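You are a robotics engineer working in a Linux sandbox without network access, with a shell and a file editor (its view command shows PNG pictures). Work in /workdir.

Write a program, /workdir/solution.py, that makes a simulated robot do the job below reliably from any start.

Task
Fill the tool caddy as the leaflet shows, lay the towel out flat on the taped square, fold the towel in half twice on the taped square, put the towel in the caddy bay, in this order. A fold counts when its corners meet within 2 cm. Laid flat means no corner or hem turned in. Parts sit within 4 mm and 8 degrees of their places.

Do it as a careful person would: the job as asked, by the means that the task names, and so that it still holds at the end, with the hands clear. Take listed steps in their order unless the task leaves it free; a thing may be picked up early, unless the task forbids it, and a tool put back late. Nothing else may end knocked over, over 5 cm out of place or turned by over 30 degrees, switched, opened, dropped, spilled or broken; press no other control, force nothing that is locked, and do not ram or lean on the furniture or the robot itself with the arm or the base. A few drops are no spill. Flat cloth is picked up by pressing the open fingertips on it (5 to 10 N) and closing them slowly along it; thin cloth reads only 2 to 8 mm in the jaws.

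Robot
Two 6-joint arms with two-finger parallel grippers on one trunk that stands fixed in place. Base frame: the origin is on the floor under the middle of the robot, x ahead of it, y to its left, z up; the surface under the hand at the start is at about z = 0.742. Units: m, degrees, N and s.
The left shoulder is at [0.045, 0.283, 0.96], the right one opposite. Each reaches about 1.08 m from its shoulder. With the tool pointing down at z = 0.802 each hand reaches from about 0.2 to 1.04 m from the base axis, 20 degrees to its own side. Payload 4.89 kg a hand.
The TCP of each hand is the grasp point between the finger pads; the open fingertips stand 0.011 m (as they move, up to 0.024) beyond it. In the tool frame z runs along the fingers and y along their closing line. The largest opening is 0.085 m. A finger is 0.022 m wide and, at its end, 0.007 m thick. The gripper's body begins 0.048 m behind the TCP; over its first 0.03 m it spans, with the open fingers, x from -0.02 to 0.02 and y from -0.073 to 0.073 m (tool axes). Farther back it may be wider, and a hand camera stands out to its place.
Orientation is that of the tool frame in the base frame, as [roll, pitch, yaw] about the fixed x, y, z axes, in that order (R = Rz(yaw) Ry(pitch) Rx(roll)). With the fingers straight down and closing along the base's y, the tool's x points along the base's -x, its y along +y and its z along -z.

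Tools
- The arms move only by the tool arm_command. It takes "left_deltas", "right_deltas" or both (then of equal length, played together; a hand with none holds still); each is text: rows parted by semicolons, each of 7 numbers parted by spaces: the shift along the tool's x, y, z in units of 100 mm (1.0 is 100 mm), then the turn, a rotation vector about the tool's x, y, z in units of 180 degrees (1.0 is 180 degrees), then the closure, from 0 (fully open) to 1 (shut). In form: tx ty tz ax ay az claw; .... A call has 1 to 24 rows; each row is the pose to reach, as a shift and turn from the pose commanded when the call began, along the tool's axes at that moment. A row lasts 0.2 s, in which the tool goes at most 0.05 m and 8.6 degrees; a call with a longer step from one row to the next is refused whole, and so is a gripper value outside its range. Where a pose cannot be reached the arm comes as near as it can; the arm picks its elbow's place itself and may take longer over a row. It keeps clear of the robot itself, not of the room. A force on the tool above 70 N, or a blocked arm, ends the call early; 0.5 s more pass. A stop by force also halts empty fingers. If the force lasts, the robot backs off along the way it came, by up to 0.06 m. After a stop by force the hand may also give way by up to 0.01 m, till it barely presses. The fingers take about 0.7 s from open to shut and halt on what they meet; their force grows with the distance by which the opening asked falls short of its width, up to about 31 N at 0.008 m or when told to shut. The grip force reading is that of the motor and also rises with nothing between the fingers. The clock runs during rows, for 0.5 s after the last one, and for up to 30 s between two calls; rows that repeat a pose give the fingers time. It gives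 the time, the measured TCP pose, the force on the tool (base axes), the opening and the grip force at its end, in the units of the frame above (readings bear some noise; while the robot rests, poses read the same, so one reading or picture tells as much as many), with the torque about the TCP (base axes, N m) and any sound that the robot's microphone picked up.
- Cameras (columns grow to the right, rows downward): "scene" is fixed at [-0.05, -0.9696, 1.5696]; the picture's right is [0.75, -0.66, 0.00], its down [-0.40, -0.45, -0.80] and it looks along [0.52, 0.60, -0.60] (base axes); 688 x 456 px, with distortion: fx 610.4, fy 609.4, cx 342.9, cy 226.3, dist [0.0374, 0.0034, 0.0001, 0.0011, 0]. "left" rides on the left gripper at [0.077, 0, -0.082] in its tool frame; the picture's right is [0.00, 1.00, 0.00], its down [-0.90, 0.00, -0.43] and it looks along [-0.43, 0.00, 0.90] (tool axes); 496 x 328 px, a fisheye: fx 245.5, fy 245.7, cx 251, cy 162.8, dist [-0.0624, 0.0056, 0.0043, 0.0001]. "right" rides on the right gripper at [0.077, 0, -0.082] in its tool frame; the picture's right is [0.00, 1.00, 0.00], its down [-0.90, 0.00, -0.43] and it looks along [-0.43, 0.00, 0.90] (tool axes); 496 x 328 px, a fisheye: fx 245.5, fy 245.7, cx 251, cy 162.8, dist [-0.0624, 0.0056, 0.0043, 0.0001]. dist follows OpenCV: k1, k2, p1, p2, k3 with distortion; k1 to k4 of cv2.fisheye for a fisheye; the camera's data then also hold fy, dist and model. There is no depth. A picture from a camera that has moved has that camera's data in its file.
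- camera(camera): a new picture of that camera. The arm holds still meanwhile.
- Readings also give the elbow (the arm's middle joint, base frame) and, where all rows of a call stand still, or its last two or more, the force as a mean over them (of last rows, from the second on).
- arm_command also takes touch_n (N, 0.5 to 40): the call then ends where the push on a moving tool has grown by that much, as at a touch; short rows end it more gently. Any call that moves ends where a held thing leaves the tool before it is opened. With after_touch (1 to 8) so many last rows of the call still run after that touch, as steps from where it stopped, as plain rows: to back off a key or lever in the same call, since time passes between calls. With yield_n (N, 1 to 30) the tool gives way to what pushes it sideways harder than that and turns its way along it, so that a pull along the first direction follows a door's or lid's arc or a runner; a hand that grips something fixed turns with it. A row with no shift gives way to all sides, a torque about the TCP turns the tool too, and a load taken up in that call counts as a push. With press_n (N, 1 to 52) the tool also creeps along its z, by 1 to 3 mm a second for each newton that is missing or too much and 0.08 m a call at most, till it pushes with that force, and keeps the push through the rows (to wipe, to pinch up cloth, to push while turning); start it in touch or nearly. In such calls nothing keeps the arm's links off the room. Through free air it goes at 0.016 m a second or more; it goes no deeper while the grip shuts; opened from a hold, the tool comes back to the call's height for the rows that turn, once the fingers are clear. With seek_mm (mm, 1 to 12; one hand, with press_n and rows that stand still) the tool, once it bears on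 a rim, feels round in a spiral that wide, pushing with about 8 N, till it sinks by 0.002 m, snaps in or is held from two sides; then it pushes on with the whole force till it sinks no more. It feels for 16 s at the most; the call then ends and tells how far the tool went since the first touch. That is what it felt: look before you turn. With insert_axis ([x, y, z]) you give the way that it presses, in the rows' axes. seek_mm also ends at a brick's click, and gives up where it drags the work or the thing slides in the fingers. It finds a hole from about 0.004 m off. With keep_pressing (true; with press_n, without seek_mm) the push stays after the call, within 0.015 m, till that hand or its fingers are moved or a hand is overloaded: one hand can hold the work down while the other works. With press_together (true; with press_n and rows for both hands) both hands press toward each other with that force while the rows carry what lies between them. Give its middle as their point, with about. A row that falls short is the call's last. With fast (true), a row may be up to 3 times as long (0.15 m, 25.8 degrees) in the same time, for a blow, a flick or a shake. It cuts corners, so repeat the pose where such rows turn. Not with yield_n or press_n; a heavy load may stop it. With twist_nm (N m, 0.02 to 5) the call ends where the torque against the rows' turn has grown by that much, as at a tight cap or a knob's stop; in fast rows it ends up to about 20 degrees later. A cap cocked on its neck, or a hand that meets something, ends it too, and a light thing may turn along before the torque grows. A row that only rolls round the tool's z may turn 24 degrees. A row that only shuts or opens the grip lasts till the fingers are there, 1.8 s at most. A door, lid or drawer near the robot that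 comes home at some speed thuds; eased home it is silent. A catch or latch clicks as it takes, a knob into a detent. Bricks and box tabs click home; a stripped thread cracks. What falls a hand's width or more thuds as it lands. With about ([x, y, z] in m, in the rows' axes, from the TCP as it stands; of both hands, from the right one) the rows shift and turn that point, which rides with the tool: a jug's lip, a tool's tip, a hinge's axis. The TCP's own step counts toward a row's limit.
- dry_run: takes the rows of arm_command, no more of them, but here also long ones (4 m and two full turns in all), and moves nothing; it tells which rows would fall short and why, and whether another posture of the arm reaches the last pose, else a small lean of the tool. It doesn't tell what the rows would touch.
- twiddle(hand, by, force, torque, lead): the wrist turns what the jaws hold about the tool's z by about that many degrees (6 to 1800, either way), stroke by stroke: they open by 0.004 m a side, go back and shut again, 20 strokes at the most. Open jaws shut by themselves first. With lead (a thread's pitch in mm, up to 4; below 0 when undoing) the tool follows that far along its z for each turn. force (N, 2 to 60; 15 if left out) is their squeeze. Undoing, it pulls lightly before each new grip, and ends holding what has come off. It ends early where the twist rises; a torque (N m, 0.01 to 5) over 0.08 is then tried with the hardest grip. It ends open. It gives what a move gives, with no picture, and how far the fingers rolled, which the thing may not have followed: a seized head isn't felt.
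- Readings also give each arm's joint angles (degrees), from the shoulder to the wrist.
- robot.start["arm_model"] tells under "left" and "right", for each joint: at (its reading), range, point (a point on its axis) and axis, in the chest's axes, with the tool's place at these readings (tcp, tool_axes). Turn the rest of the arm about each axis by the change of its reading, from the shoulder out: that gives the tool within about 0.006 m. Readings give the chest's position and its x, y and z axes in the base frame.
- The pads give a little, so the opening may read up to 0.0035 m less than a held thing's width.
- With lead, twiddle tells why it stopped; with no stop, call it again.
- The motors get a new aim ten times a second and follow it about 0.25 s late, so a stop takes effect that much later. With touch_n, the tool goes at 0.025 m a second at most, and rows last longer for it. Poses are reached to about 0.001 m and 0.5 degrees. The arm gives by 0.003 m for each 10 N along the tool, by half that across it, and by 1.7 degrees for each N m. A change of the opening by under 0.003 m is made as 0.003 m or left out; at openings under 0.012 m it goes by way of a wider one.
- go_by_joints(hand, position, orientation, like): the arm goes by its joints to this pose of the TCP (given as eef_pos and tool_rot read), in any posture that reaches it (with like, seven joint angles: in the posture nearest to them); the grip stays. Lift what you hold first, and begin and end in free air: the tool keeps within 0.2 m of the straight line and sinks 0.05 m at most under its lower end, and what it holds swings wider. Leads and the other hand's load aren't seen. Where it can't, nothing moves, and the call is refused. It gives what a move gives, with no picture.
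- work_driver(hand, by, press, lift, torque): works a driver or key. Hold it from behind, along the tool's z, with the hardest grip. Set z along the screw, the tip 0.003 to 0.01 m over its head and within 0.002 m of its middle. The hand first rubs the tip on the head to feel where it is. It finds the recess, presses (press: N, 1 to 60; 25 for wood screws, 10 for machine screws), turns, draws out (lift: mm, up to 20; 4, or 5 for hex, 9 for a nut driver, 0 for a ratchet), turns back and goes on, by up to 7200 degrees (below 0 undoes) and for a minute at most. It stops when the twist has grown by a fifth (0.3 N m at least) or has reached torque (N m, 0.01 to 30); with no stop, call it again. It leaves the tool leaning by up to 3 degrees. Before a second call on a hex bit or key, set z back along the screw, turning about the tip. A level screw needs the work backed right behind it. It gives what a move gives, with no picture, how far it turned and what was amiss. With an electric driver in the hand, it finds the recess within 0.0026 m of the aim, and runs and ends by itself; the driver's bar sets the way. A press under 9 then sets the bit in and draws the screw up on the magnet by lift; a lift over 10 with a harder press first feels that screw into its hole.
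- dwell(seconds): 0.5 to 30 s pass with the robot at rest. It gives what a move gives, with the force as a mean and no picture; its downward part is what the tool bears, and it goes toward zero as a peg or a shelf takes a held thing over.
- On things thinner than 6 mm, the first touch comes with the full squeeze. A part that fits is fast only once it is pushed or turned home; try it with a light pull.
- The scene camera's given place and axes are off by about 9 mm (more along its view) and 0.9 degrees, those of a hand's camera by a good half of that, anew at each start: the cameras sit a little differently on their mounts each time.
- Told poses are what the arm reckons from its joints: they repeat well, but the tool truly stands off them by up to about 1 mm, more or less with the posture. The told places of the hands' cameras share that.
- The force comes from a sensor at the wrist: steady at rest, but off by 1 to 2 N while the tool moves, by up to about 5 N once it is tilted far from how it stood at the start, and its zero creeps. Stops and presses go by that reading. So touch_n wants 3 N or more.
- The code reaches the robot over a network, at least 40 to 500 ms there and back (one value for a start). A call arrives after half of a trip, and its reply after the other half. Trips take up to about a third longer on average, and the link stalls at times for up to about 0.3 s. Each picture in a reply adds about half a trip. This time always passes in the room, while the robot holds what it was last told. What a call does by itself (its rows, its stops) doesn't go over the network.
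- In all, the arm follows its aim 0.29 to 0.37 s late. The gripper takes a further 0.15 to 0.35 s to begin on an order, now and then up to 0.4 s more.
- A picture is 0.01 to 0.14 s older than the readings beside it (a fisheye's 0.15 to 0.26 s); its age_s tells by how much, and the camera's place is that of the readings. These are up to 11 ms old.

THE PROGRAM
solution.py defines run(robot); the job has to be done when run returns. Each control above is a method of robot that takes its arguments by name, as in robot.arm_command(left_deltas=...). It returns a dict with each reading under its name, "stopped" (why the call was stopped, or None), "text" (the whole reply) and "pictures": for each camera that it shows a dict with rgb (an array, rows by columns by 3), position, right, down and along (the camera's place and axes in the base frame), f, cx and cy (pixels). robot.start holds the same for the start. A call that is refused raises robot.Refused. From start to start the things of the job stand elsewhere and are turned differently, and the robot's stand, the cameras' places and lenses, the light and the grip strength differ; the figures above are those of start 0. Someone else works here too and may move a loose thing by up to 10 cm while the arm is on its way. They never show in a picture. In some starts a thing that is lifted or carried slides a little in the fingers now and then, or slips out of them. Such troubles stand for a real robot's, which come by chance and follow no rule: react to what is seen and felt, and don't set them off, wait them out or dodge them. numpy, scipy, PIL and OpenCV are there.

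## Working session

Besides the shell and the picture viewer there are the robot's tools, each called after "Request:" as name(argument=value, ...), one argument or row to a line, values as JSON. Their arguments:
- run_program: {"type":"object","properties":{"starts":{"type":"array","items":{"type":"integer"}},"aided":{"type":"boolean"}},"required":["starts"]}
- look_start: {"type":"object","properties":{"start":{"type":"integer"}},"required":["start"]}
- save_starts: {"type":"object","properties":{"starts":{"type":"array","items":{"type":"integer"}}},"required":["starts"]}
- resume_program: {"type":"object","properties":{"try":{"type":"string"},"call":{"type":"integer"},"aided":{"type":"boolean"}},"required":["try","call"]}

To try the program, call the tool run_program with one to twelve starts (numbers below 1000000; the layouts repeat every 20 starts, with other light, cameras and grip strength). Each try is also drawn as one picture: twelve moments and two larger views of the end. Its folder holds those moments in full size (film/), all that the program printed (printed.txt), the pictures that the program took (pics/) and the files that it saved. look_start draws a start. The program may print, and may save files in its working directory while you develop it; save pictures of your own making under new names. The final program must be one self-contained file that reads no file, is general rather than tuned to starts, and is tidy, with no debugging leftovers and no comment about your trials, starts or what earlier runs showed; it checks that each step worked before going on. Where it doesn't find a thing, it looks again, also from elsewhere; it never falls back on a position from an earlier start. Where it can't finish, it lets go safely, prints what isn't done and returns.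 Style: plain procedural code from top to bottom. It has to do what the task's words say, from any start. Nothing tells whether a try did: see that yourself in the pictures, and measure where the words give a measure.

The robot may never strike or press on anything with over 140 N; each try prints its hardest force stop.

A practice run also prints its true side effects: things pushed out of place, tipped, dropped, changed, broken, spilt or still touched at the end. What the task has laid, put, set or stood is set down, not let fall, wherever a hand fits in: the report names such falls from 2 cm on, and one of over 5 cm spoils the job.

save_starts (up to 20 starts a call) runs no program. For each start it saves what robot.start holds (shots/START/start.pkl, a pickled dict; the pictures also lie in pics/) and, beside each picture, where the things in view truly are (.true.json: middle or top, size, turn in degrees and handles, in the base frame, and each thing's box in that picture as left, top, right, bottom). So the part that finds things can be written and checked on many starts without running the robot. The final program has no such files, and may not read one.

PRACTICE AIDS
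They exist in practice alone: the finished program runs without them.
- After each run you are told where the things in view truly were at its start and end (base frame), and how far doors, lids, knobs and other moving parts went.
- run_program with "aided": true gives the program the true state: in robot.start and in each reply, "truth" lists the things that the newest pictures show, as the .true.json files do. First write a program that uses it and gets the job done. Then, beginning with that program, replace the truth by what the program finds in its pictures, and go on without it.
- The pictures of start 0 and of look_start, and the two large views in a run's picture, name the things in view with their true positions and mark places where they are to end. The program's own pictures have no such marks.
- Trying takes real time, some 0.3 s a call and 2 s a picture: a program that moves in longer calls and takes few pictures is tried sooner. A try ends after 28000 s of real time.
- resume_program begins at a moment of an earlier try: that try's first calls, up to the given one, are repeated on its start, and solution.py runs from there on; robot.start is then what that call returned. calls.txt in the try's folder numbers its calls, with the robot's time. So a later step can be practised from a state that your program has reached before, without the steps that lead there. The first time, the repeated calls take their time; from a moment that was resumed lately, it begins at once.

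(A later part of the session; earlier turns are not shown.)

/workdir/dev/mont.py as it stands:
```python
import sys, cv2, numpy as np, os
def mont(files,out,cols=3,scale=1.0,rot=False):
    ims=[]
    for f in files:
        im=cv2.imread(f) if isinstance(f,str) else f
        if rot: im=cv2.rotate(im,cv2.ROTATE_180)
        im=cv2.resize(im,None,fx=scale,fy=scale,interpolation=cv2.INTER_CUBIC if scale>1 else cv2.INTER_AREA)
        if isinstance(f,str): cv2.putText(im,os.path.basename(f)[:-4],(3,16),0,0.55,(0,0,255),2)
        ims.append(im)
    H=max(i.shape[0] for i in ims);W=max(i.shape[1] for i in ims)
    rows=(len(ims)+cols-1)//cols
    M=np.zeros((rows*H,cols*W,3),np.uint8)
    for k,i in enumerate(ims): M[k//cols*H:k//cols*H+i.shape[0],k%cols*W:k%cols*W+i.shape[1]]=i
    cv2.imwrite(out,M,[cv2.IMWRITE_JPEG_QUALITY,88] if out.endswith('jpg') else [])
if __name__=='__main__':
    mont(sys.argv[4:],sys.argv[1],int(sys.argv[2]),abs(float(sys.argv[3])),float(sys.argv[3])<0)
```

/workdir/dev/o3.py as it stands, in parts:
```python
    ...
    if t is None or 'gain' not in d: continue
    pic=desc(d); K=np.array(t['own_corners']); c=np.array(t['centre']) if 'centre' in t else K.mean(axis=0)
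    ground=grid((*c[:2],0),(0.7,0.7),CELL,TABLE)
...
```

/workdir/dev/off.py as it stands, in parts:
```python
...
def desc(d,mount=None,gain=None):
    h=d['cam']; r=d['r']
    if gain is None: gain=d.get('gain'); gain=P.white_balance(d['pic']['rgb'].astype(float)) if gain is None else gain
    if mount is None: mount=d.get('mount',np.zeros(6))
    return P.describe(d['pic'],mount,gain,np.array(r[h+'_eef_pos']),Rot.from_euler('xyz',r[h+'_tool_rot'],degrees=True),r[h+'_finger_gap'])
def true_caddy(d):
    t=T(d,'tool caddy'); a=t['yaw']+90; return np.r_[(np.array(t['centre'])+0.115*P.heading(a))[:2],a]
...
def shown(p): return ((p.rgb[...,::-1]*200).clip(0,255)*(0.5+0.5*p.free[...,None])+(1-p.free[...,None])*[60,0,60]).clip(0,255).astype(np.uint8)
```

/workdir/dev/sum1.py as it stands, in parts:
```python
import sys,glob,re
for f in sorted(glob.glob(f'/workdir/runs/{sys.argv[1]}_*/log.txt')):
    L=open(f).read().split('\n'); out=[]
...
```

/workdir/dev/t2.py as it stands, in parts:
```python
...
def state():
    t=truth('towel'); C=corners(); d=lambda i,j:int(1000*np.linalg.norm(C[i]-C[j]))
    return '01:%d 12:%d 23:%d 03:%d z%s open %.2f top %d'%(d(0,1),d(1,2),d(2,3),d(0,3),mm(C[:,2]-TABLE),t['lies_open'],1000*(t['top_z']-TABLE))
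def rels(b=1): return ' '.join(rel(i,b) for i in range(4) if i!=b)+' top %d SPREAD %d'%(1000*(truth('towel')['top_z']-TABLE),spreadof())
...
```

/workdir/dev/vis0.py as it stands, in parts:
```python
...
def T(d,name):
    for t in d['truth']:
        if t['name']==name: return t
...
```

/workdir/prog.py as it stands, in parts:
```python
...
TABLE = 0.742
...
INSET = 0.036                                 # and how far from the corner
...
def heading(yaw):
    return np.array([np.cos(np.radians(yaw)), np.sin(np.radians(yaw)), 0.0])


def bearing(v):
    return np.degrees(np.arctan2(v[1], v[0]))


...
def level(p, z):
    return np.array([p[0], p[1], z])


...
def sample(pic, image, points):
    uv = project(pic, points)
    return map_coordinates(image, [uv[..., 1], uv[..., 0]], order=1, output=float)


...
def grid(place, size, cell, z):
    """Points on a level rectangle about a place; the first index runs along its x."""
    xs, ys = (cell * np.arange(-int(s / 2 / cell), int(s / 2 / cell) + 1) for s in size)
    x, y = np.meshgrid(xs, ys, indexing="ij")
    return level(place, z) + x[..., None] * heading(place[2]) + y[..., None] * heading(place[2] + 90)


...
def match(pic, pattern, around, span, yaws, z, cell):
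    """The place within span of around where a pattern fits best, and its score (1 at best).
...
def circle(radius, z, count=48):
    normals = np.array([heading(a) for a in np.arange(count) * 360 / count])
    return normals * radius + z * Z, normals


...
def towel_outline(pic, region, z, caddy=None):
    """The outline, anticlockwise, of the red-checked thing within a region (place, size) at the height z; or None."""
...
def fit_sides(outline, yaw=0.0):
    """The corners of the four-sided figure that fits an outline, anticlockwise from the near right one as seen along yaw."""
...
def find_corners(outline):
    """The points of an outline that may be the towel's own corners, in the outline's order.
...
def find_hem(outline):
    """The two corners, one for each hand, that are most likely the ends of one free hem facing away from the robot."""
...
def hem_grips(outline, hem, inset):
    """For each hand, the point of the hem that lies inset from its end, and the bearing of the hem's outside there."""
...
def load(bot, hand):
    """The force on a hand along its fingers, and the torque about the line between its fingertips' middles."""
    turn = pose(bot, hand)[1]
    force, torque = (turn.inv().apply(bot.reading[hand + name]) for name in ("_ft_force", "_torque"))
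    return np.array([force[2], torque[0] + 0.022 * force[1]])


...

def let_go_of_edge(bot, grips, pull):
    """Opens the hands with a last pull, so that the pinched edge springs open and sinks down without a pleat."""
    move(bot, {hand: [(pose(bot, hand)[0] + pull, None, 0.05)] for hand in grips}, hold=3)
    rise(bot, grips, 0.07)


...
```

View /workdir/v/a.png

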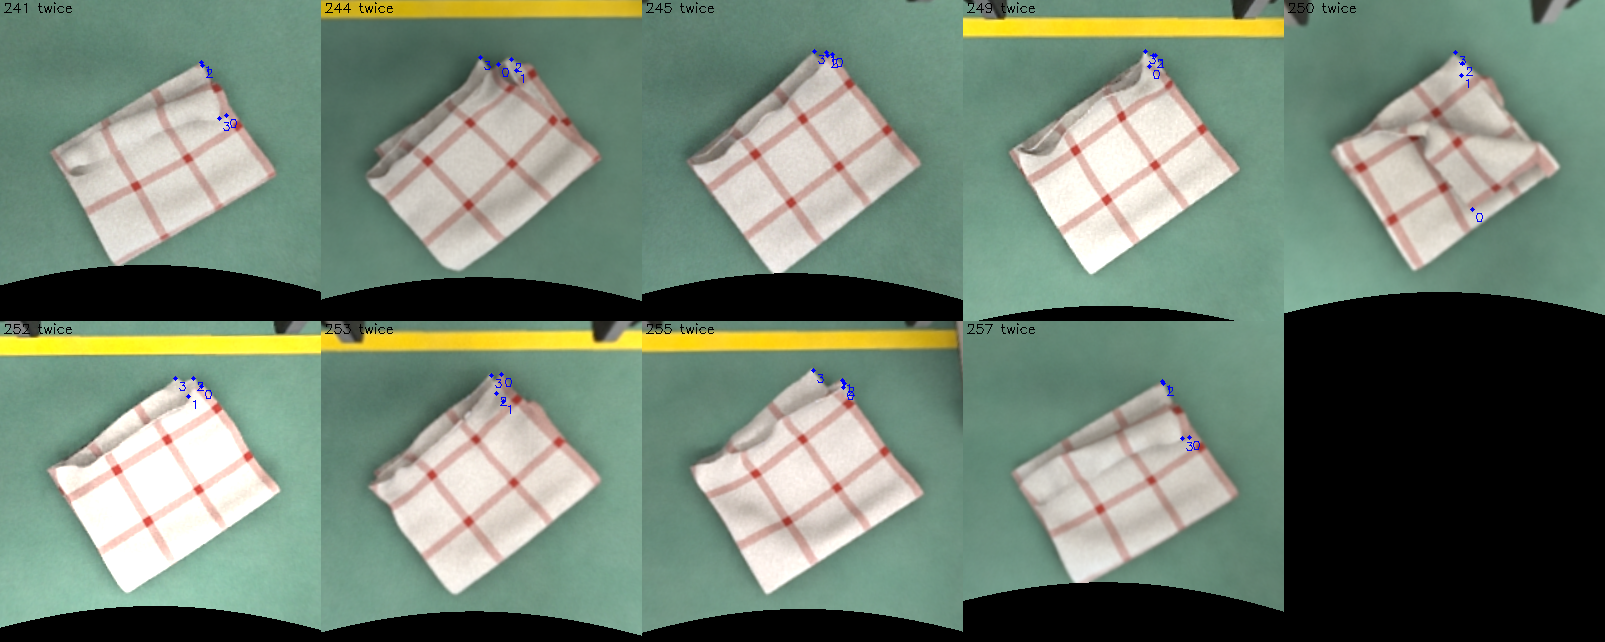

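```bash
cd /workdir; ls runs/041_start243 | tr '\n' ' '; python3 dev/raw.py 5 0.64 '041_start2(43|44|50|53|52):left_sight_corner' 2>/dev/null || echo fail; cat dev/raw.py
```

```text
calls.txt film film.png log.txt p001_right_search.pkl p002_right_calibrate_right.pkl p003_right_calibrate_right.pkl p004_right_calibrate_right.pkl p005_right_calibrate_right.pkl p006_right_calibrate_right.pkl p007_right_calibrate_right.pkl p008_left_calibrate_left.pkl p009_left_calibrate_left.pkl p010_left_calibrate_left.pkl p011_left_calibrate_left.pkl p012_left_calibrate_left.pkl p013_left_heap.pkl p014_left_find_towel.pkl p015_left_flat.pkl p016_left_sight_corner.pkl p017_right_sight_corner.pkl p018_left_sight_corner.pkl p019_right_sight_corner.pkl p020_left_once.pkl pics printed.txt prog_used.py res.txt solution.py fail
import sys,glob,pickle,cv2,numpy as np,os,re
sys.path.insert(0,'/workdir/dev')
# raw.py cols scale 'runglob:regex' ...   (raw pictures side by side) 
cols=int(sys.argv[1]); sc=float(sys.argv[2]); ims=[]
for a in sys.argv[3:]:
    run,rx=a.split(':')
    for dr in sorted(glob.glob('/workdir/runs/'+run),key=lambda s:int(s.split('start')[1])):
        for f in sorted(glob.glob(dr+'/p*.pkl')):
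            if not re.search(rx,os.path.basename(f)): continue
            d=pickle.load(open(f,'rb')); im=d['pic']['rgb'][...,::-1].copy()
            if d['cam']=='scene': im=im[40:328+40,60:496+60] if not os.environ.get('CROP') else cv2.resize(im[eval(os.environ['CROP'])],(496,328),interpolation=cv2.INTER_CUBIC)
            im=cv2.resize(im,None,fx=sc,fy=sc,interpolation=cv2.INTER_AREA if sc<1 else cv2.INTER_CUBIC)
            cv2.putText(im,dr.split('start')[1]+' '+os.path.basename(f)[5:-4],(3,14),0,0.5,(0,255,255),1); ims.append(im)
while len(ims)%cols: ims.append(np.zeros_like(ims[0]))
cv2.imwrite('/workdir/v/a.png',np.vstack([np.hstack(ims[i:i+cols]) for i in range(0,len(ims),cols)]))
```

```bash
cd /workdir; python3 dev/raw.py 4 0.8 '041_start24[345]:(heap|flat|left_sight)' '041_start25[03]:(heap|flat|left_sight)' >/dev/null; python3 - <<'E'
import sys,glob,pickle,cv2,numpy as np
ims=[]
for s in (243,244,253,250,245,249):
    fs=sorted(glob.glob('/workdir/runs/041_start%d/p*left_sight*.pkl'%s))[:2]+sorted(glob.glob('/workdir/runs/041_start%d/p*once.pkl'%s))
    col=[]
    for f in fs:
        d=pickle.load(open(f,'rb')); im=d['pic']['rgb'][20:250,100:400,::-1].copy(); cv2.putText(im,str(s),(3,14),0,0.5,(0,255,255),1); col.append(im)
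    ims.append(np.vstack(col))
cv2.imwrite('v/a.png',np.hstack(ims))
E
```

```text
(no output)
```

View /workdir/v/a.png

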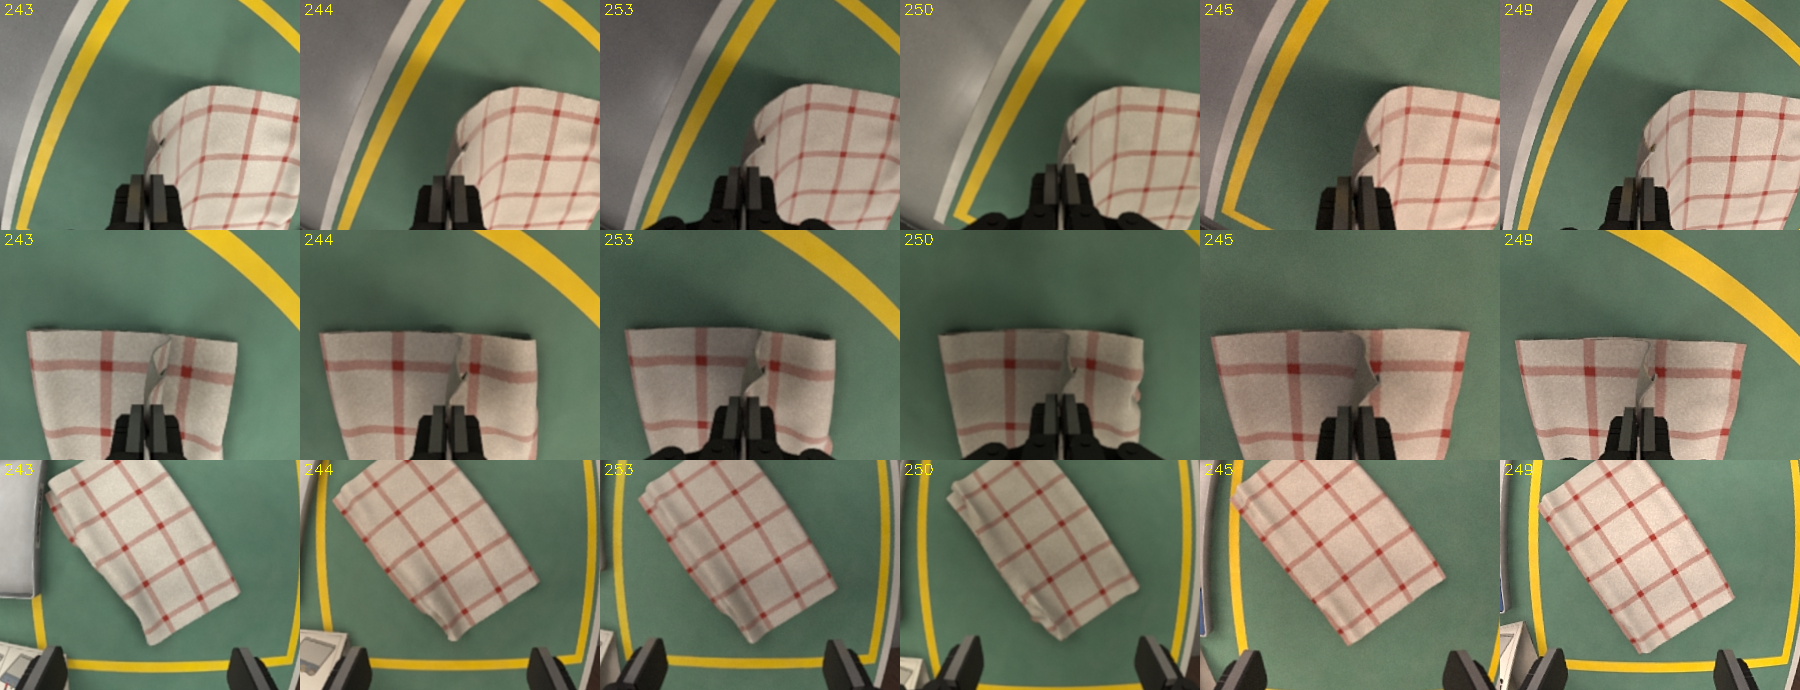

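```bash
cd /workdir/dev; cat > o4.py <<'E'
from off import *
from prog import *
import re
def mm(v): return str(np.round(np.array(v)*1000).astype(int).tolist()).replace(' ','')
for dr in sorted(glob.glob('/workdir/runs/'+sys.argv[1]+'*')):
    fs=sorted(glob.glob(dr+'/p*right_sight*.pkl'))[:2] or sorted(glob.glob(dr+'/p*right_back1*.pkl')+glob.glob(dr+'/p*right_near1*.pkl'))
    on=glob.glob(dr+'/p*once.pkl')
    if len(fs)<2 or not on: continue
    Kb,Kn,Ko=[np.array(T(pickle.load(open(f,'rb')),'towel')['own_corners']) for f in fs+on]
    if Kn[2,2]<0.77: continue
    L=open(dr+'/log.txt').read().split('\n'); i=[k for k,l in enumerate(L) if 'let_go_of_edge' in l and 'rise' not in l]
    i=[k for k in i if 'let_go_of_edge' not in L[k-1]][1]
    ps=[np.array(eval(x)) for x in re.findall(r'[lr] (\[[^\]]*\])',L[i-1])]
    way=bearing(Kn[1]-Kn[0])-90; u=heading(way)
    print(dr[-12:],'way %.0f'%way,'back->near',mm([(Kn[k]-Kb[k])@u for k in (1,0)]),'near->once',mm([(Ko[k]-Kn[k])@u for k in (1,0)]),'tcp-free',mm([(ps[0]-Kn[1])@u,(ps[1]-Kn[0])@u]),'corner-tcp',mm([(Ko[2]-ps[0])@u,(Ko[3]-ps[1])@u]),'z',mm([ps[0][2]-TABLE,ps[1][2]-TABLE]))
E
python3 o4.py 040; python3 o4.py 041; grep -B3 -A3 "FAILED\|Traceback" ../runs/041_start242/log.txt | cut -c1-330 | head -12; grep "pinch \|spread" ../runs/041_start240/log.txt | cut -c1-250
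```

```text
040_start222 way -48 back->near [-21,11] near->once [-3,-1] tcp-free [-52,-53] corner-tcp [59,28] z [50,49]
040_start224 way -51 back->near [16,24] near->once [1,6] tcp-free [-52,-52] corner-tcp [51,41] z [49,49]
040_start226 way -59 back->near [-2,2] near->once [0,4] tcp-free [-53,-52] corner-tcp [40,33] z [49,49]
040_start233 way -60 back->near [-1,4] near->once [0,0] tcp-free [-51,-52] corner-tcp [46,30] z [49,50]
040_start235 way -51 back->near [14,24] near->once [0,2] tcp-free [-52,-52] corner-tcp [48,42] z [49,49]
041_start241 way -62 back->near [-6,8] near->once [-5,24] tcp-free [-49,-37] corner-tcp [40,46] z [49,49]
041_start243 way -47 back->near [-16,0] near->once [-1,0] tcp-free [-20,-35] corner-tcp [60,21] z [48,49]
041_start244 way -50 back->near [-2,11] near->once [2,19] tcp-free [-35,-34] corner-tcp [52,34] z [49,49]
041_start245 way -57 back->near [17,11] near->once [-2,27] tcp-free [-49,-36] corner-tcp [41,47] z [49,49]
041_start249 way -58 back->near [-2,5] near->once [-1,9] tcp-free [-49,-38] corner-tcp [42,35] z [49,49]
041_start250 way -55 back->near [0,0] near->once [1,1] tcp-free [-30,-20] corner-tcp [42,34] z [49,50]
041_start252 way -54 back->near [0,4] near->once [4,10] tcp-free [-41,-37] corner-tcp [53,26] z [50,48]
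041_start253 way -50 back->near [0,9] near->once [4,10] tcp-free [-34,-34] corner-tcp [50,25] z [49,48]
041_start255 way -60 back->near [-4,4] near->once [-2,22] tcp-free [-47,-36] corner-tcp [44,42] z [49,49]
041_start257 way -60 back->near [-8,11] near->once [-1,14] tcp-free [-50,-36] corner-tcp [47,33] z [49,50]
 29   pic 13 left heap
 30   45.7   76 hover              l [0.4869,0.2024,0.9955] F[-0.3,0.3,0.4] gap 0.0851 g0 | r [0.3993,-0.3177,1.0195] F[-0.3,-0.2,-0.1] gap 0.0851 g0  
 31   49.7   81 hover              l [0.3732,0.1953,0.9093] F[13.5,37.0,-0.5] gap 0.0593 g0 | r [0.3998,0.1079,0.9493] F[-13.8,-37.0,0.2] gap 0.0593 g0  ['right hand out of reach, approached as far as the arm can: row 15 (row 15: the arm would meet the other arm; short by 0.013 m and 3.0 degrees)']
Traceback (most recent call last):
  File "/workdir/dev/wrap.py", line 57, in guarded
    try: fn(*a); return True
         ~~^^^^
--
    raise Unfinished("an arm was stopped on its way")
prog.Unfinished: an arm was stopped on its way

## FAILED Unfinished('an arm was stopped on its way')
 34   53.1   88 pinch              l [0.6148,0.2264,0.7661] F[-0.2,-0.4,0.3] gap 0.0492 g0 | r [0.7165,0.108,0.7659] F[0.1,0.0,-0.1] gap 0.0492 g0  
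 42   66.0  148 pinch              l [0.6099,0.208,0.7673] F[0.0,1.7,8.9] T[-0.08,0.12,-0.01] R[-178.0,0.0,163.5] gap 0.0033 g5 | r [0.6983,0.1094,0.767] F[1.8,0.2,7.2] T[0.05,0.06,0.0] R[179.3,0.3,-92.3] gap 0.0040 g6 {'press_n': 7} 
 47   72.4  181 spread             l [0.6095,0.2079,0.8331] F[-0.2,0.0,-0.4] gap 0.0033 g5 | r [0.6971,0.1099,0.8312] F[0.2,-0.2,0.3] gap 0.0026 g4  
```

```bash
cd /workdir; sed -n '29,52p' runs/041_start240/log.txt | cut -c1-290 | sed 's/R\[[^]]*\]//g'; grep -h " pinch " runs/04[01]*/log.txt | grep press_n | grep -o "gap [0-9.]* g[0-9]*" | awk '{print $3}' | sort | uniq -c | sort -k2.2n | tr '\n' ' '; python3 dev/show2.py 0.25 4 400 '041_start240:heap' '041_start240:flat' '041_start242:heap' '041_start242:find_towel' 
```

```text
 28   43.4   71 find_towel         l [0.6365,0.0991,0.9954] F[0.3,-0.2,-0.4] gap 0.0851 g0  
 29   pic 13 left heap
 30   45.1   75 find_towel         l [0.6871,0.1217,0.9963] F[0.1,0.0,0.2] gap 0.0851 g0  
 31   pic 14 left find_towel
 32   46.6   77 hover              l [0.6873,0.1218,0.9958] F[0.2,-0.1,-0.2] gap 0.0851 g0 | r [0.3998,-0.4209,1.0196] F[0.5,0.2,-0.5] gap 0.0851 g0  
 33   50.8   81 hover              l [0.6145,0.2259,0.8137] F[0.0,0.0,0.0] gap 0.0492 g0 | r [0.7179,0.1081,0.8158] F[0.1,-1.6,0.6] gap 0.0492 g0  
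 34   53.1   88 pinch              l [0.6148,0.2264,0.7661] F[-0.2,-0.4,0.3] gap 0.0492 g0 | r [0.7165,0.108,0.7659] F[0.1,0.0,-0.1] gap 0.0492 g0  
 35   54.5   93 press_evenly       l [0.6148,0.226,0.7644] F[-1.7,-0.1,8.3] T[-0.18,0.17,-0.03]  gap 0.0502 g2 | r [0.7168,0.1081,0.7638] F[-0.1,-0.8,8.0] T[-0.03,0.19,0.03]  gap 0.0495 g2 {'press_n': 7} 
 36   56.0   98 press_evenly       l [0.615,0.2258,0.7643] F[-1.1,0.2,6.8] T[-0.12,0.17,-0.04]  gap 0.0502 g2 | r [0.7168,0.1081,0.7637] F[-0.5,-1.0,6.8] T[0.03,0.08,0.03]  gap 0.0495 g1 {'press_n': 7} 
 37   57.4  104 press_evenly       l [0.6151,0.2265,0.7641] F[-1.4,0.6,6.6] T[-0.18,0.07,-0.04]  gap 0.0495 g1 | r [0.7168,0.1081,0.7637] F[-0.6,-0.6,6.9] T[-0.02,0.09,0.03]  gap 0.0495 g1 {'press_n': 7} 
 38   58.9  110 press_evenly       l [0.6159,0.227,0.7641] F[-1.2,0.2,6.7] T[0.18,-0.07,0.01]  gap 0.0495 g1 | r [0.7169,0.1081,0.7637] F[-0.4,-1.0,8.8] T[0.0,0.15,0.03]  gap 0.0495 g1 {'press_n': 7} 
 39   60.3  117 press_evenly       l [0.6159,0.227,0.7641] F[-1.4,0.5,6.9] T[0.16,-0.08,0.0]  gap 0.0495 g1 | r [0.7169,0.1082,0.7636] F[-0.5,-0.5,6.6] T[-0.03,0.07,0.03]  gap 0.0495 g1 {'press_n': 7} 
 40   61.8  125 press_evenly       l [0.6157,0.2265,0.7639] F[-0.7,0.5,8.3] T[0.02,-0.03,0.0]  gap 0.0495 g0 | r [0.7165,0.1081,0.7636] F[0.5,-0.1,6.4] T[-0.03,0.14,0.02]  gap 0.0495 g1 {'press_n': 7} 
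 41   63.2  132 press_evenly       l [0.6157,0.2262,0.7638] F[-0.7,0.9,8.3] T[0.04,-0.02,-0.02]  gap 0.0495 g1 | r [0.717,0.1082,0.7634] F[0.3,-1.0,4.8] T[0.05,0.08,0.02]  gap 0.0492 g1 {'press_n': 7} 
 42   66.0  148 pinch              l [0.6099,0.208,0.7673] F[0.0,1.7,8.9] T[-0.08,0.12,-0.01]  gap 0.0033 g5 | r [0.6983,0.1094,0.767] F[1.8,0.2,7.2] T[0.05,0.06,0.0]  gap 0.0040 g6 {'press_n': 7} 
 47   72.4  181 spread             l [0.6095,0.2079,0.8331] F[-0.2,0.0,-0.4] gap 0.0033 g5 | r [0.6971,0.1099,0.8312] F[0.2,-0.2,0.3] gap 0.0026 g4  
 48   75.5  200 carry              l [0.4489,0.2729,1.126] F[0.1,0.1,-0.2] gap 0.0033 g4 | r [0.4479,0.1064,1.1267] F[0.0,-1.0,-0.3] gap 0.0026 g4  
 49   77.8  210 carry              l [0.4497,0.2837,1.1257] F[-0.1,-1.9,-0.3] gap 0.0033 g4 | r [0.4487,0.0949,1.1261] F[-0.6,0.1,0.0] gap 0.0026 g4 {'touch_n': 3} ["stopped in row 8 (left hand): the force on the tool changed by as much as was asked; the commanded pose now lies on the row'
 50   82.1  238 carry              l [0.7718,0.2816,0.7915] F[-0.3,-0.2,-0.1] gap 0.0033 g4 | r [0.7718,0.1,0.7914] F[0.2,-0.6,0.7] gap 0.0026 g4  
 51   83.7  245 let_go_of_edge     l [0.7968,0.2815,0.7916] F[-0.3,0.0,0.0] gap 0.0505 g0 | r [0.7966,0.0997,0.7913] F[0.2,-0.3,-0.1] gap 0.0505 g0  
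 52   85.2  248 let_go_of_edge     l [0.7966,0.2812,0.8358] F[0.0,0.0,-0.6] gap 0.0505 g0 | r [0.7969,0.0998,0.8358] F[-0.2,-0.4,-0.2] gap 0.0505 g0  
 53   90.4  253 park_right         r [0.3994,-0.4207,1.0189] F[0.3,-0.1,-0.2] gap 0.0828 g0  
 54   94.1  258 find_towel         l [0.7075,0.1898,1.0965] F[0.5,0.0,-0.2] gap 0.0851 g0  
 55   pic 15 left flat
      1 g10       1 g22       1 g30       1 g38       1 g9       2 g16       2 g20       2 g23       2 g26       2 g33       2 g34       2 g37       2 g41       3 g13       3 g15       3 g24       3 g25       3 g3       4 g11       4 g14       4 g28       4 g31       5 g12       8 g4       8 g5      10 g7      12 g6      12 g8 
```

View /workdir/v/a.png

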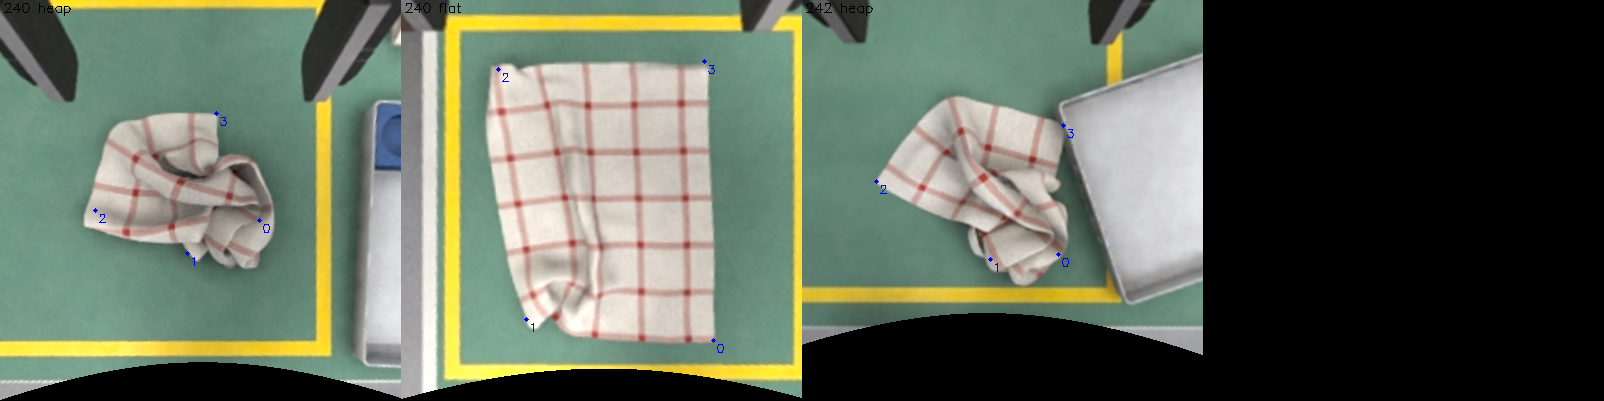

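```bash
cd /workdir; python3 - <<'E'
import glob,re
for f in sorted(glob.glob('runs/04[01]*/log.txt')):
    L=[l for l in open(f) if re.match(r' *\d+ +[\d.]+ ',l)]; out=[]
    for i,l in enumerate(L):
        if ' pinch ' in l and 'press_n' in l:
            g=lambda l:'/'.join('%d:%s'%(float(a)*1e4,b) for a,b in re.findall(r'gap ([\d.]+) g(\d+)',l))
            out.append(g(l)+'>'+g(L[i+1]))
    print(f[5:17],'  '.join(out))
E
```

```text
040_start222 23:28/27:8>23:28/27:9  47:7/41:4>23:27/23:28
040_start224 31:4/28:8>28:4/28:7  28:6/36:8>28:6/28:5  88:33/39:4>52:23/39:3
040_start226 28:3/53:6>28:3/23:24  40:5/28:4>28:3/28:4  67:15>65:14
040_start229 28:8/23:11>28:6/28:11  28:6/23:14>28:6/23:14  47:33/47:20>45:32/28:33
040_start231 28:5/25:26>28:4/25:26  28:4/32:5>28:4/28:4  65:16>61:16
040_start233 49:8/23:34>23:34/23:34  27:10/27:12>23:10/23:11  27:34>27:34
040_start235 35:5/27:3>27:3/27:3  40:7/25:23>27:4/25:23  47:6>45:5
040_start237 23:31/23:30>23:31/23:31  28:11/28:12>23:11/23:11  53:31>47:31
041_start240 33:5/40:6>33:5/26:4
041_start241 27:13/42:4>23:12/23:41  34:6/30:13>19:41/23:11  42:14/49:25>34:15/46:41
041_start242 
041_start243 26:37/28:7>26:37/28:6  28:9/28:7>26:9/28:6
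041_start244 23:25/23:25>23:25/23:25  55:5/28:12>23:25/23:11  64:11/47:6>44:7/47:6
041_start245 32:7/32:4>27:6/27:4  27:6/44:8>27:6/27:4  47:24/88:24>47:24/88:24  72:20>68:20
041_start249 27:12/23:13>23:10/23:13  37:8/44:7>27:6/23:41  44:41/37:41>41:40/37:42  65:22>47:41
041_start250 23:23/23:24>23:23/23:23  43:3/32:8>23:22/28:7  52:15/40:7>52:14/23:3
041_start252 28:5/23:15>28:4/23:15  28:8/28:6>28:7/28:5  44:37/31:16>44:37/23:13  44:12/36:38>39:9/31:37
041_start253 36:6/27:5>27:4/27:6  27:11/27:6>23:11/27:6  36:28/36:28>36:28/36:27  40:28/40:6>36:28/36:4
041_start255 28:8/28:8>28:7/28:9  32:7/40:8>28:7/28:5  32:26/32:7>32:26/32:6
041_start257 28:4/25:31>25:31/25:31  25:14/25:7>25:13/25:7  67:14/47:31>45:6/47:31
```

```bash
cd /workdir/dev; cat > o5.py <<'E'
from off import *
from prog import *
import re
bad=[];ims=[];n=0
for dr in sorted(glob.glob('/workdir/runs/03[2389]*')+glob.glob('/workdir/runs/04*')):
    fs=[f for f in sorted(glob.glob(dr+'/p*.pkl'))]
    i=[k for k,f in enumerate(fs) if f.endswith('heap.pkl')]
    if not i: continue
    i=i[0]
    while i+1<len(fs) and fs[i+1].endswith('find_towel.pkl'): i+=1
    d=pickle.load(open(fs[i],'rb')); pic=desc(d); K=np.array(T(d,'towel')['own_corners'])
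    cad=None
    for f in fs[:i+1]:
        e=pickle.load(open(f,'rb'))
        if T(e,'tool caddy'): cad=true_caddy(e)
    c=level(pic.position,TABLE); o=towel_outline(pic,((*K.mean(axis=0)[:2],0),(0.7,0.7)),TABLE+0.002,cad); hem=find_hem(o); n+=1
    e=[np.linalg.norm((hem.ends[h].tip-K[k])[:2]) for h,k in (('left',2),('right',3))]
    s=int(dr.split('start')[1])
    if max(e)>0.012 or hem.score<0.9:
        print(dr[-12:],'lay',s%20,'err',np.round(np.array(e)*1000),'score %.2f len %.3f'%(hem.score,hem.length),[(round(c.score,2),int(1000*min(np.linalg.norm((c.tip-K[k])[:2]) for k in (2,3)))) for c in find_corners(o)])
print(n)
E
python3 o5.py
```

```text
032_start160 lay 0 err [24.  2.] score 1.85 len 0.264 [(np.float64(-0.04), 198), (np.float64(0.69), 2), (np.float64(0.71), 24), (np.float64(-0.64), 139)]
032_start162 lay 2 err [ 4. 15.] score 1.52 len 0.278 [(np.float64(-0.42), 99), (np.float64(0.3), 15), (np.float64(0.78), 3), (np.float64(0.19), 201)]
032_start166 lay 6 err [15.  2.] score 1.17 len 0.270 [(np.float64(0.07), 2), (np.float64(0.66), 14), (np.float64(-0.57), 141), (np.float64(-0.33), 177), (np.float64(0.03), 191)]
033_start180 lay 0 err [23.  1.] score 1.89 len 0.263 [(np.float64(0.11), 199), (np.float64(0.69), 0), (np.float64(0.73), 23), (np.float64(-0.6), 139)]
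033_start186 lay 6 err [15.  3.] score 1.25 len 0.270 [(np.float64(0.21), 3), (np.float64(0.61), 14), (np.float64(-0.57), 141), (np.float64(-0.46), 177), (np.float64(0.03), 190)]
038_start200 lay 0 err [25.  3.] score 1.85 len 0.263 [(np.float64(-0.08), 198), (np.float64(0.71), 3), (np.float64(0.7), 24), (np.float64(-0.48), 140)]
038_start202 lay 2 err [ 5. 12.] score 1.57 len 0.276 [(np.float64(-1.37), 71), (np.float64(0.32), 12), (np.float64(0.81), 4), (np.float64(-0.0), 206)]
038_start206 lay 6 err [14.  3.] score 1.29 len 0.267 [(np.float64(0.23), 3), (np.float64(0.62), 14), (np.float64(-0.66), 142), (np.float64(-0.37), 174), (np.float64(-0.02), 190)]
040_start222 lay 2 err [ 3. 17.] score 1.54 len 0.275 [(np.float64(-0.39), 97), (np.float64(-1.58), 68), (np.float64(0.31), 16), (np.float64(0.79), 2), (np.float64(0.21), 201)]
040_start226 lay 6 err [12.  4.] score 1.30 len 0.267 [(np.float64(0.17), 190), (np.float64(0.26), 4), (np.float64(0.58), 12), (np.float64(-0.38), 142), (np.float64(-0.28), 175)]
041_start240 lay 0 err [25.  2.] score 1.85 len 0.266 [(np.float64(0.08), 200), (np.float64(0.7), 2), (np.float64(0.7), 25), (np.float64(-0.52), 139)]
041_start242 lay 2 err [224. 240.] score -0.18 len 0.249 [(np.float64(0.75), 0), (np.float64(0.3), 202)]
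56
```

```bash
cd /workdir/dev; cat > o6.py <<'E'
from off import *
from prog import *
ims=[]
for a in sys.argv[1:]:
    dr=glob.glob('/workdir/runs/'+a)[0]
    fs=[f for f in sorted(glob.glob(dr+'/p*.pkl'))]
    i=[k for k,f in enumerate(fs) if f.endswith('heap.pkl')][0]
    while i+1<len(fs) and fs[i+1].endswith('find_towel.pkl'): i+=1
    d=pickle.load(open(fs[i],'rb')); pic=desc(d); K=np.array(T(d,'towel')['own_corners']); cad=None
    for f in fs[:i+1]:
        e=pickle.load(open(f,'rb'))
        if T(e,'tool caddy'): cad=true_caddy(e)
    k=K.mean(axis=0)+[0.02,0,0]; g=grid((*k[:2],180),(0.32,0.32),0.0008,TABLE+0.002)
    im=np.dstack([sample(pic,shown(pic)[...,c].astype(float),g) for c in range(3)]).astype(np.uint8).copy()
    px=lambda p:(int(-(p[1]-k[1])/0.0008+200),int(-(p[0]-k[0])/0.0008+200))
    o=towel_outline(pic,((*k[:2],0),(0.7,0.7)),TABLE+0.002,cad)
    for p in o: cv2.circle(im,px(p),0,(255,0,0),-1)
    for c in find_corners(o): cv2.circle(im,px(c.tip),5,(0,255,255),1)
    for p in K: cv2.circle(im,px(p),2,(0,0,255),-1)
    for h,(p,out) in hem_grips(o,find_hem(o),INSET).items(): cv2.line(im,px(p+0.016*heading(out)),px(p-0.033*heading(out)),(255,0,255),2)
    cv2.putText(im,a,(3,14),0,0.5,(0,255,255),1); ims.append(im)
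while len(ims)%4: ims.append(ims[0]*0)
cv2.imwrite('/workdir/v/a.png',np.vstack([np.hstack(ims[i:i+4]) for i in range(0,len(ims),4)]))
E
ls -d ../runs/03[2389]*7 ../runs/03[2389]*8; python3 o6.py 041_start242 040_start222 040_start226 '03*_start1[68]7'
```

```text
../runs/032_start167
../runs/032_start177
../runs/032_start178
../runs/033_start187
../runs/033_start197
../runs/033_start198
../runs/038_start208
../runs/038_start217
../runs/038_start218
```

View /workdir/v/a.png

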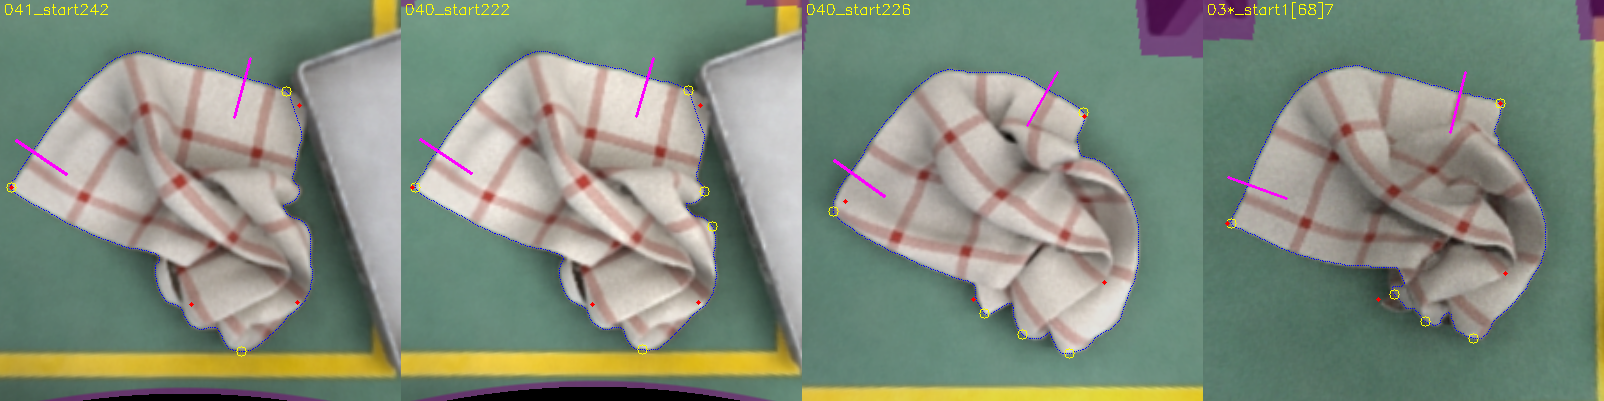

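```bash
cd /workdir/dev; cat > o7.py <<'E'
from off import *
from prog import *
rows=[]
for dr in sorted(glob.glob('/workdir/runs/03[2389]*')+glob.glob('/workdir/runs/04*')):
    fs=[f for f in sorted(glob.glob(dr+'/p*.pkl'))]
    i=[k for k,f in enumerate(fs) if f.endswith('flat.pkl')]
    if not i: continue
    i=i[0]
    while i+1<len(fs) and fs[i+1].endswith('find_towel.pkl'): i+=1
    d=pickle.load(open(fs[i],'rb')); pic=desc(d); t=T(d,'towel'); K=np.array(t['own_corners'])
    cad=None
    for f in fs[:i+1]:
        e=pickle.load(open(f,'rb'))
        if T(e,'tool caddy'): cad=true_caddy(e)
    o=towel_outline(pic,((*K.mean(axis=0)[:2],0),(0.7,0.7)),TABLE+0.002,cad); Q=fit_sides(o,0)
    sides=np.linalg.norm(Q-np.roll(Q,-1,axis=0),axis=1); miss=[np.linalg.norm((o-q)[:,:2],axis=1).min() for q in Q]
    dent=max(cv2.pointPolygonTest(Q[:,:2].astype(np.float32),tuple(map(float,p[:2])),True) for p in o[::2])
    area=cv2.contourArea(o[:,:2].astype(np.float32))/0.35/0.29
    tl=[np.linalg.norm(K[a]-K[b]) for a,b in ((0,3),(3,2),(2,1),(1,0))]
    rows.append((t['lies_open'],'%s open %.2f top %2d z%s | area %.3f sides %s miss %s dent %.0f'%(dr[-12:].replace('_start',':'),t['lies_open'],1000*(t['top_z']-TABLE),np.round((K[[0,3,2,1],2]-TABLE)*1000).astype(int),area,np.round((sides-[.35,.29,.35,.29])*1000).astype(int),np.round(np.array(miss)*1000).astype(int),dent*1000)))
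for r in sorted(rows): print(r[1])
E
python3 o7.py | sed 's/  */ /g' | tail -42
```

```text
038:214 open 0.82 top 10 z[4 1 1 1] | area 0.857 sides [-54 6 -54 2] miss [2 6 2 2] dent 4
038:215 open 0.82 top 17 z[ 1 17 17 1] | area 0.860 sides [-52 8 -54 -1] miss [3 1 2 1] dent 2
038:208 open 0.83 top 17 z[ 1 13 4 1] | area 0.866 sides [-51 7 -54 4] miss [3 2 1 2] dent 2
033:198 open 0.85 top 26 z[2 1 2 1] | area 0.881 sides [ 1 -52 -31 1] miss [7 2 0 8] dent 8
041:240 open 0.86 top 29 z[1 2 1 1] | area 0.906 sides [ 16 3 -17 -37] miss [14 4 23 10] dent 17
032:162 open 0.88 top 27 z[1 1 1 7] | area 0.919 sides [-13 9 -48 -2] miss [ 3 15 1 3] dent 11
033:189 open 0.93 top 15 z[1 1 1 1] | area 0.975 sides [-22 9 -11 4] miss [2 2 4 1] dent 3
032:178 open 0.94 top 15 z[2 1 1 1] | area 1.001 sides [-3 8 -8 1] miss [3 2 1 1] dent 3
033:195 open 0.94 top 17 z[1 2 1 1] | area 0.999 sides [-7 10 -8 0] miss [4 3 1 0] dent 3
032:160 open 0.95 top 15 z[1 2 1 1] | area 0.999 sides [-1 5 -3 -2] miss [4 2 4 1] dent 4
032:175 open 0.95 top 15 z[1 1 1 1] | area 1.008 sides [ 9 8 -10 -2] miss [3 5 2 0] dent 6
033:180 open 0.95 top 17 z[1 2 6 1] | area 0.996 sides [ 0 -2 -2 4] miss [5 1 6 2] dent 11
033:186 open 0.95 top 14 z[1 1 1 1] | area 1.010 sides [ 4 4 -8 7] miss [ 5 6 10 2] dent 8
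032:174 open 0.96 top 15 z[4 1 1 1] | area 0.997 sides [ 8 5 -17 0] miss [3 3 1 3] dent 5
033:193 open 0.96 top 15 z[1 1 1 1] | area 1.008 sides [0 9 0 1] miss [3 4 6 1] dent 10
033:197 open 0.96 top 15 z[1 1 2 1] | area 1.010 sides [-5 9 2 0] miss [4 2 5 0] dent 3
032:166 open 0.97 top 11 z[1 2 1 1] | area 1.012 sides [ 4 3 -2 5] miss [ 5 4 10 0] dent 7
032:169 open 0.97 top 15 z[1 1 1 1] | area 1.011 sides [ 8 5 -7 2] miss [4 4 2 1] dent 6
032:177 open 0.97 top 12 z[1 1 4 1] | area 1.022 sides [6 9 3 0] miss [4 4 8 0] dent 8
033:184 open 0.97 top 14 z[1 2 1 1] | area 1.026 sides [10 9 1 1] miss [5 7 6 1] dent 9
033:191 open 0.97 top 11 z[1 3 1 1] | area 1.020 sides [ 5 8 -3 3] miss [4 3 4 1] dent 3
033:194 open 0.97 top 15 z[4 1 1 2] | area 1.017 sides [-8 11 8 2] miss [2 1 8 3] dent 6
040:226 open 0.97 top 11 z[1 2 1 1] | area 1.019 sides [5 5 1 3] miss [3 6 4 1] dent 5
041:243 open 0.97 top 12 z[1 2 1 1] | area 1.022 sides [ 6 11 6 -4] miss [3 3 7 4] dent 5
032:164 open 0.98 top 10 z[1 2 1 1] | area 1.030 sides [ 4 12 7 -1] miss [3 4 8 2] dent 6
032:173 open 0.98 top 10 z[1 1 1 1] | area 1.017 sides [ 4 9 4 -2] miss [3 2 7 1] dent 4
040:222 open 0.98 top 12 z[ 2 1 1 12] | area 1.028 sides [5 9 4 1] miss [2 1 5 2] dent 3
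040:224 open 0.98 top 10 z[1 2 1 1] | area 1.032 sides [5 9 9 1] miss [3 4 7 2] dent 5
040:229 open 0.98 top 9 z[1 1 1 1] | area 1.030 sides [6 7 4 4] miss [2 4 4 2] dent 4
040:231 open 0.98 top 10 z[1 3 1 1] | area 1.027 sides [2 8 5 2] miss [2 1 6 1] dent 4
040:233 open 0.98 top 11 z[1 2 1 1] | area 1.027 sides [ 5 10 6 0] miss [3 3 9 1] dent 6
040:235 open 0.98 top 10 z[1 2 1 1] | area 1.019 sides [ 4 9 2 -1] miss [3 3 6 0] dent 4
040:237 open 0.98 top 11 z[1 2 2 1] | area 1.030 sides [ 5 11 3 3] miss [4 5 7 1] dent 5
041:241 open 0.98 top 10 z[3 1 1 1] | area 1.028 sides [4 8 2 3] miss [2 1 6 1] dent 4
041:244 open 0.98 top 11 z[1 1 3 1] | area 1.023 sides [5 7 2 2] miss [3 4 6 1] dent 6
041:245 open 0.98 top 10 z[1 2 1 1] | area 1.026 sides [ 5 10 3 1] miss [5 4 6 0] dent 5
041:249 open 0.98 top 10 z[1 1 1 1] | area 1.022 sides [3 8 3 2] miss [2 3 6 1] dent 5
041:250 open 0.98 top 10 z[1 3 1 3] | area 1.029 sides [6 9 3 4] miss [4 6 8 3] dent 6
041:252 open 0.98 top 10 z[1 2 2 6] | area 1.022 sides [2 9 4 1] miss [2 1 7 1] dent 6
041:253 open 0.98 top 10 z[1 2 1 1] | area 1.031 sides [6 9 5 1] miss [2 5 8 2] dent 5
041:255 open 0.98 top 10 z[1 2 1 1] | area 1.023 sides [4 9 1 2] miss [3 2 7 2] dent 5
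041:257 open 0.98 top 14 z[1 2 2 1] | area 1.021 sides [ 7 9 -1 1] miss [3 8 3 1] dent 7
```

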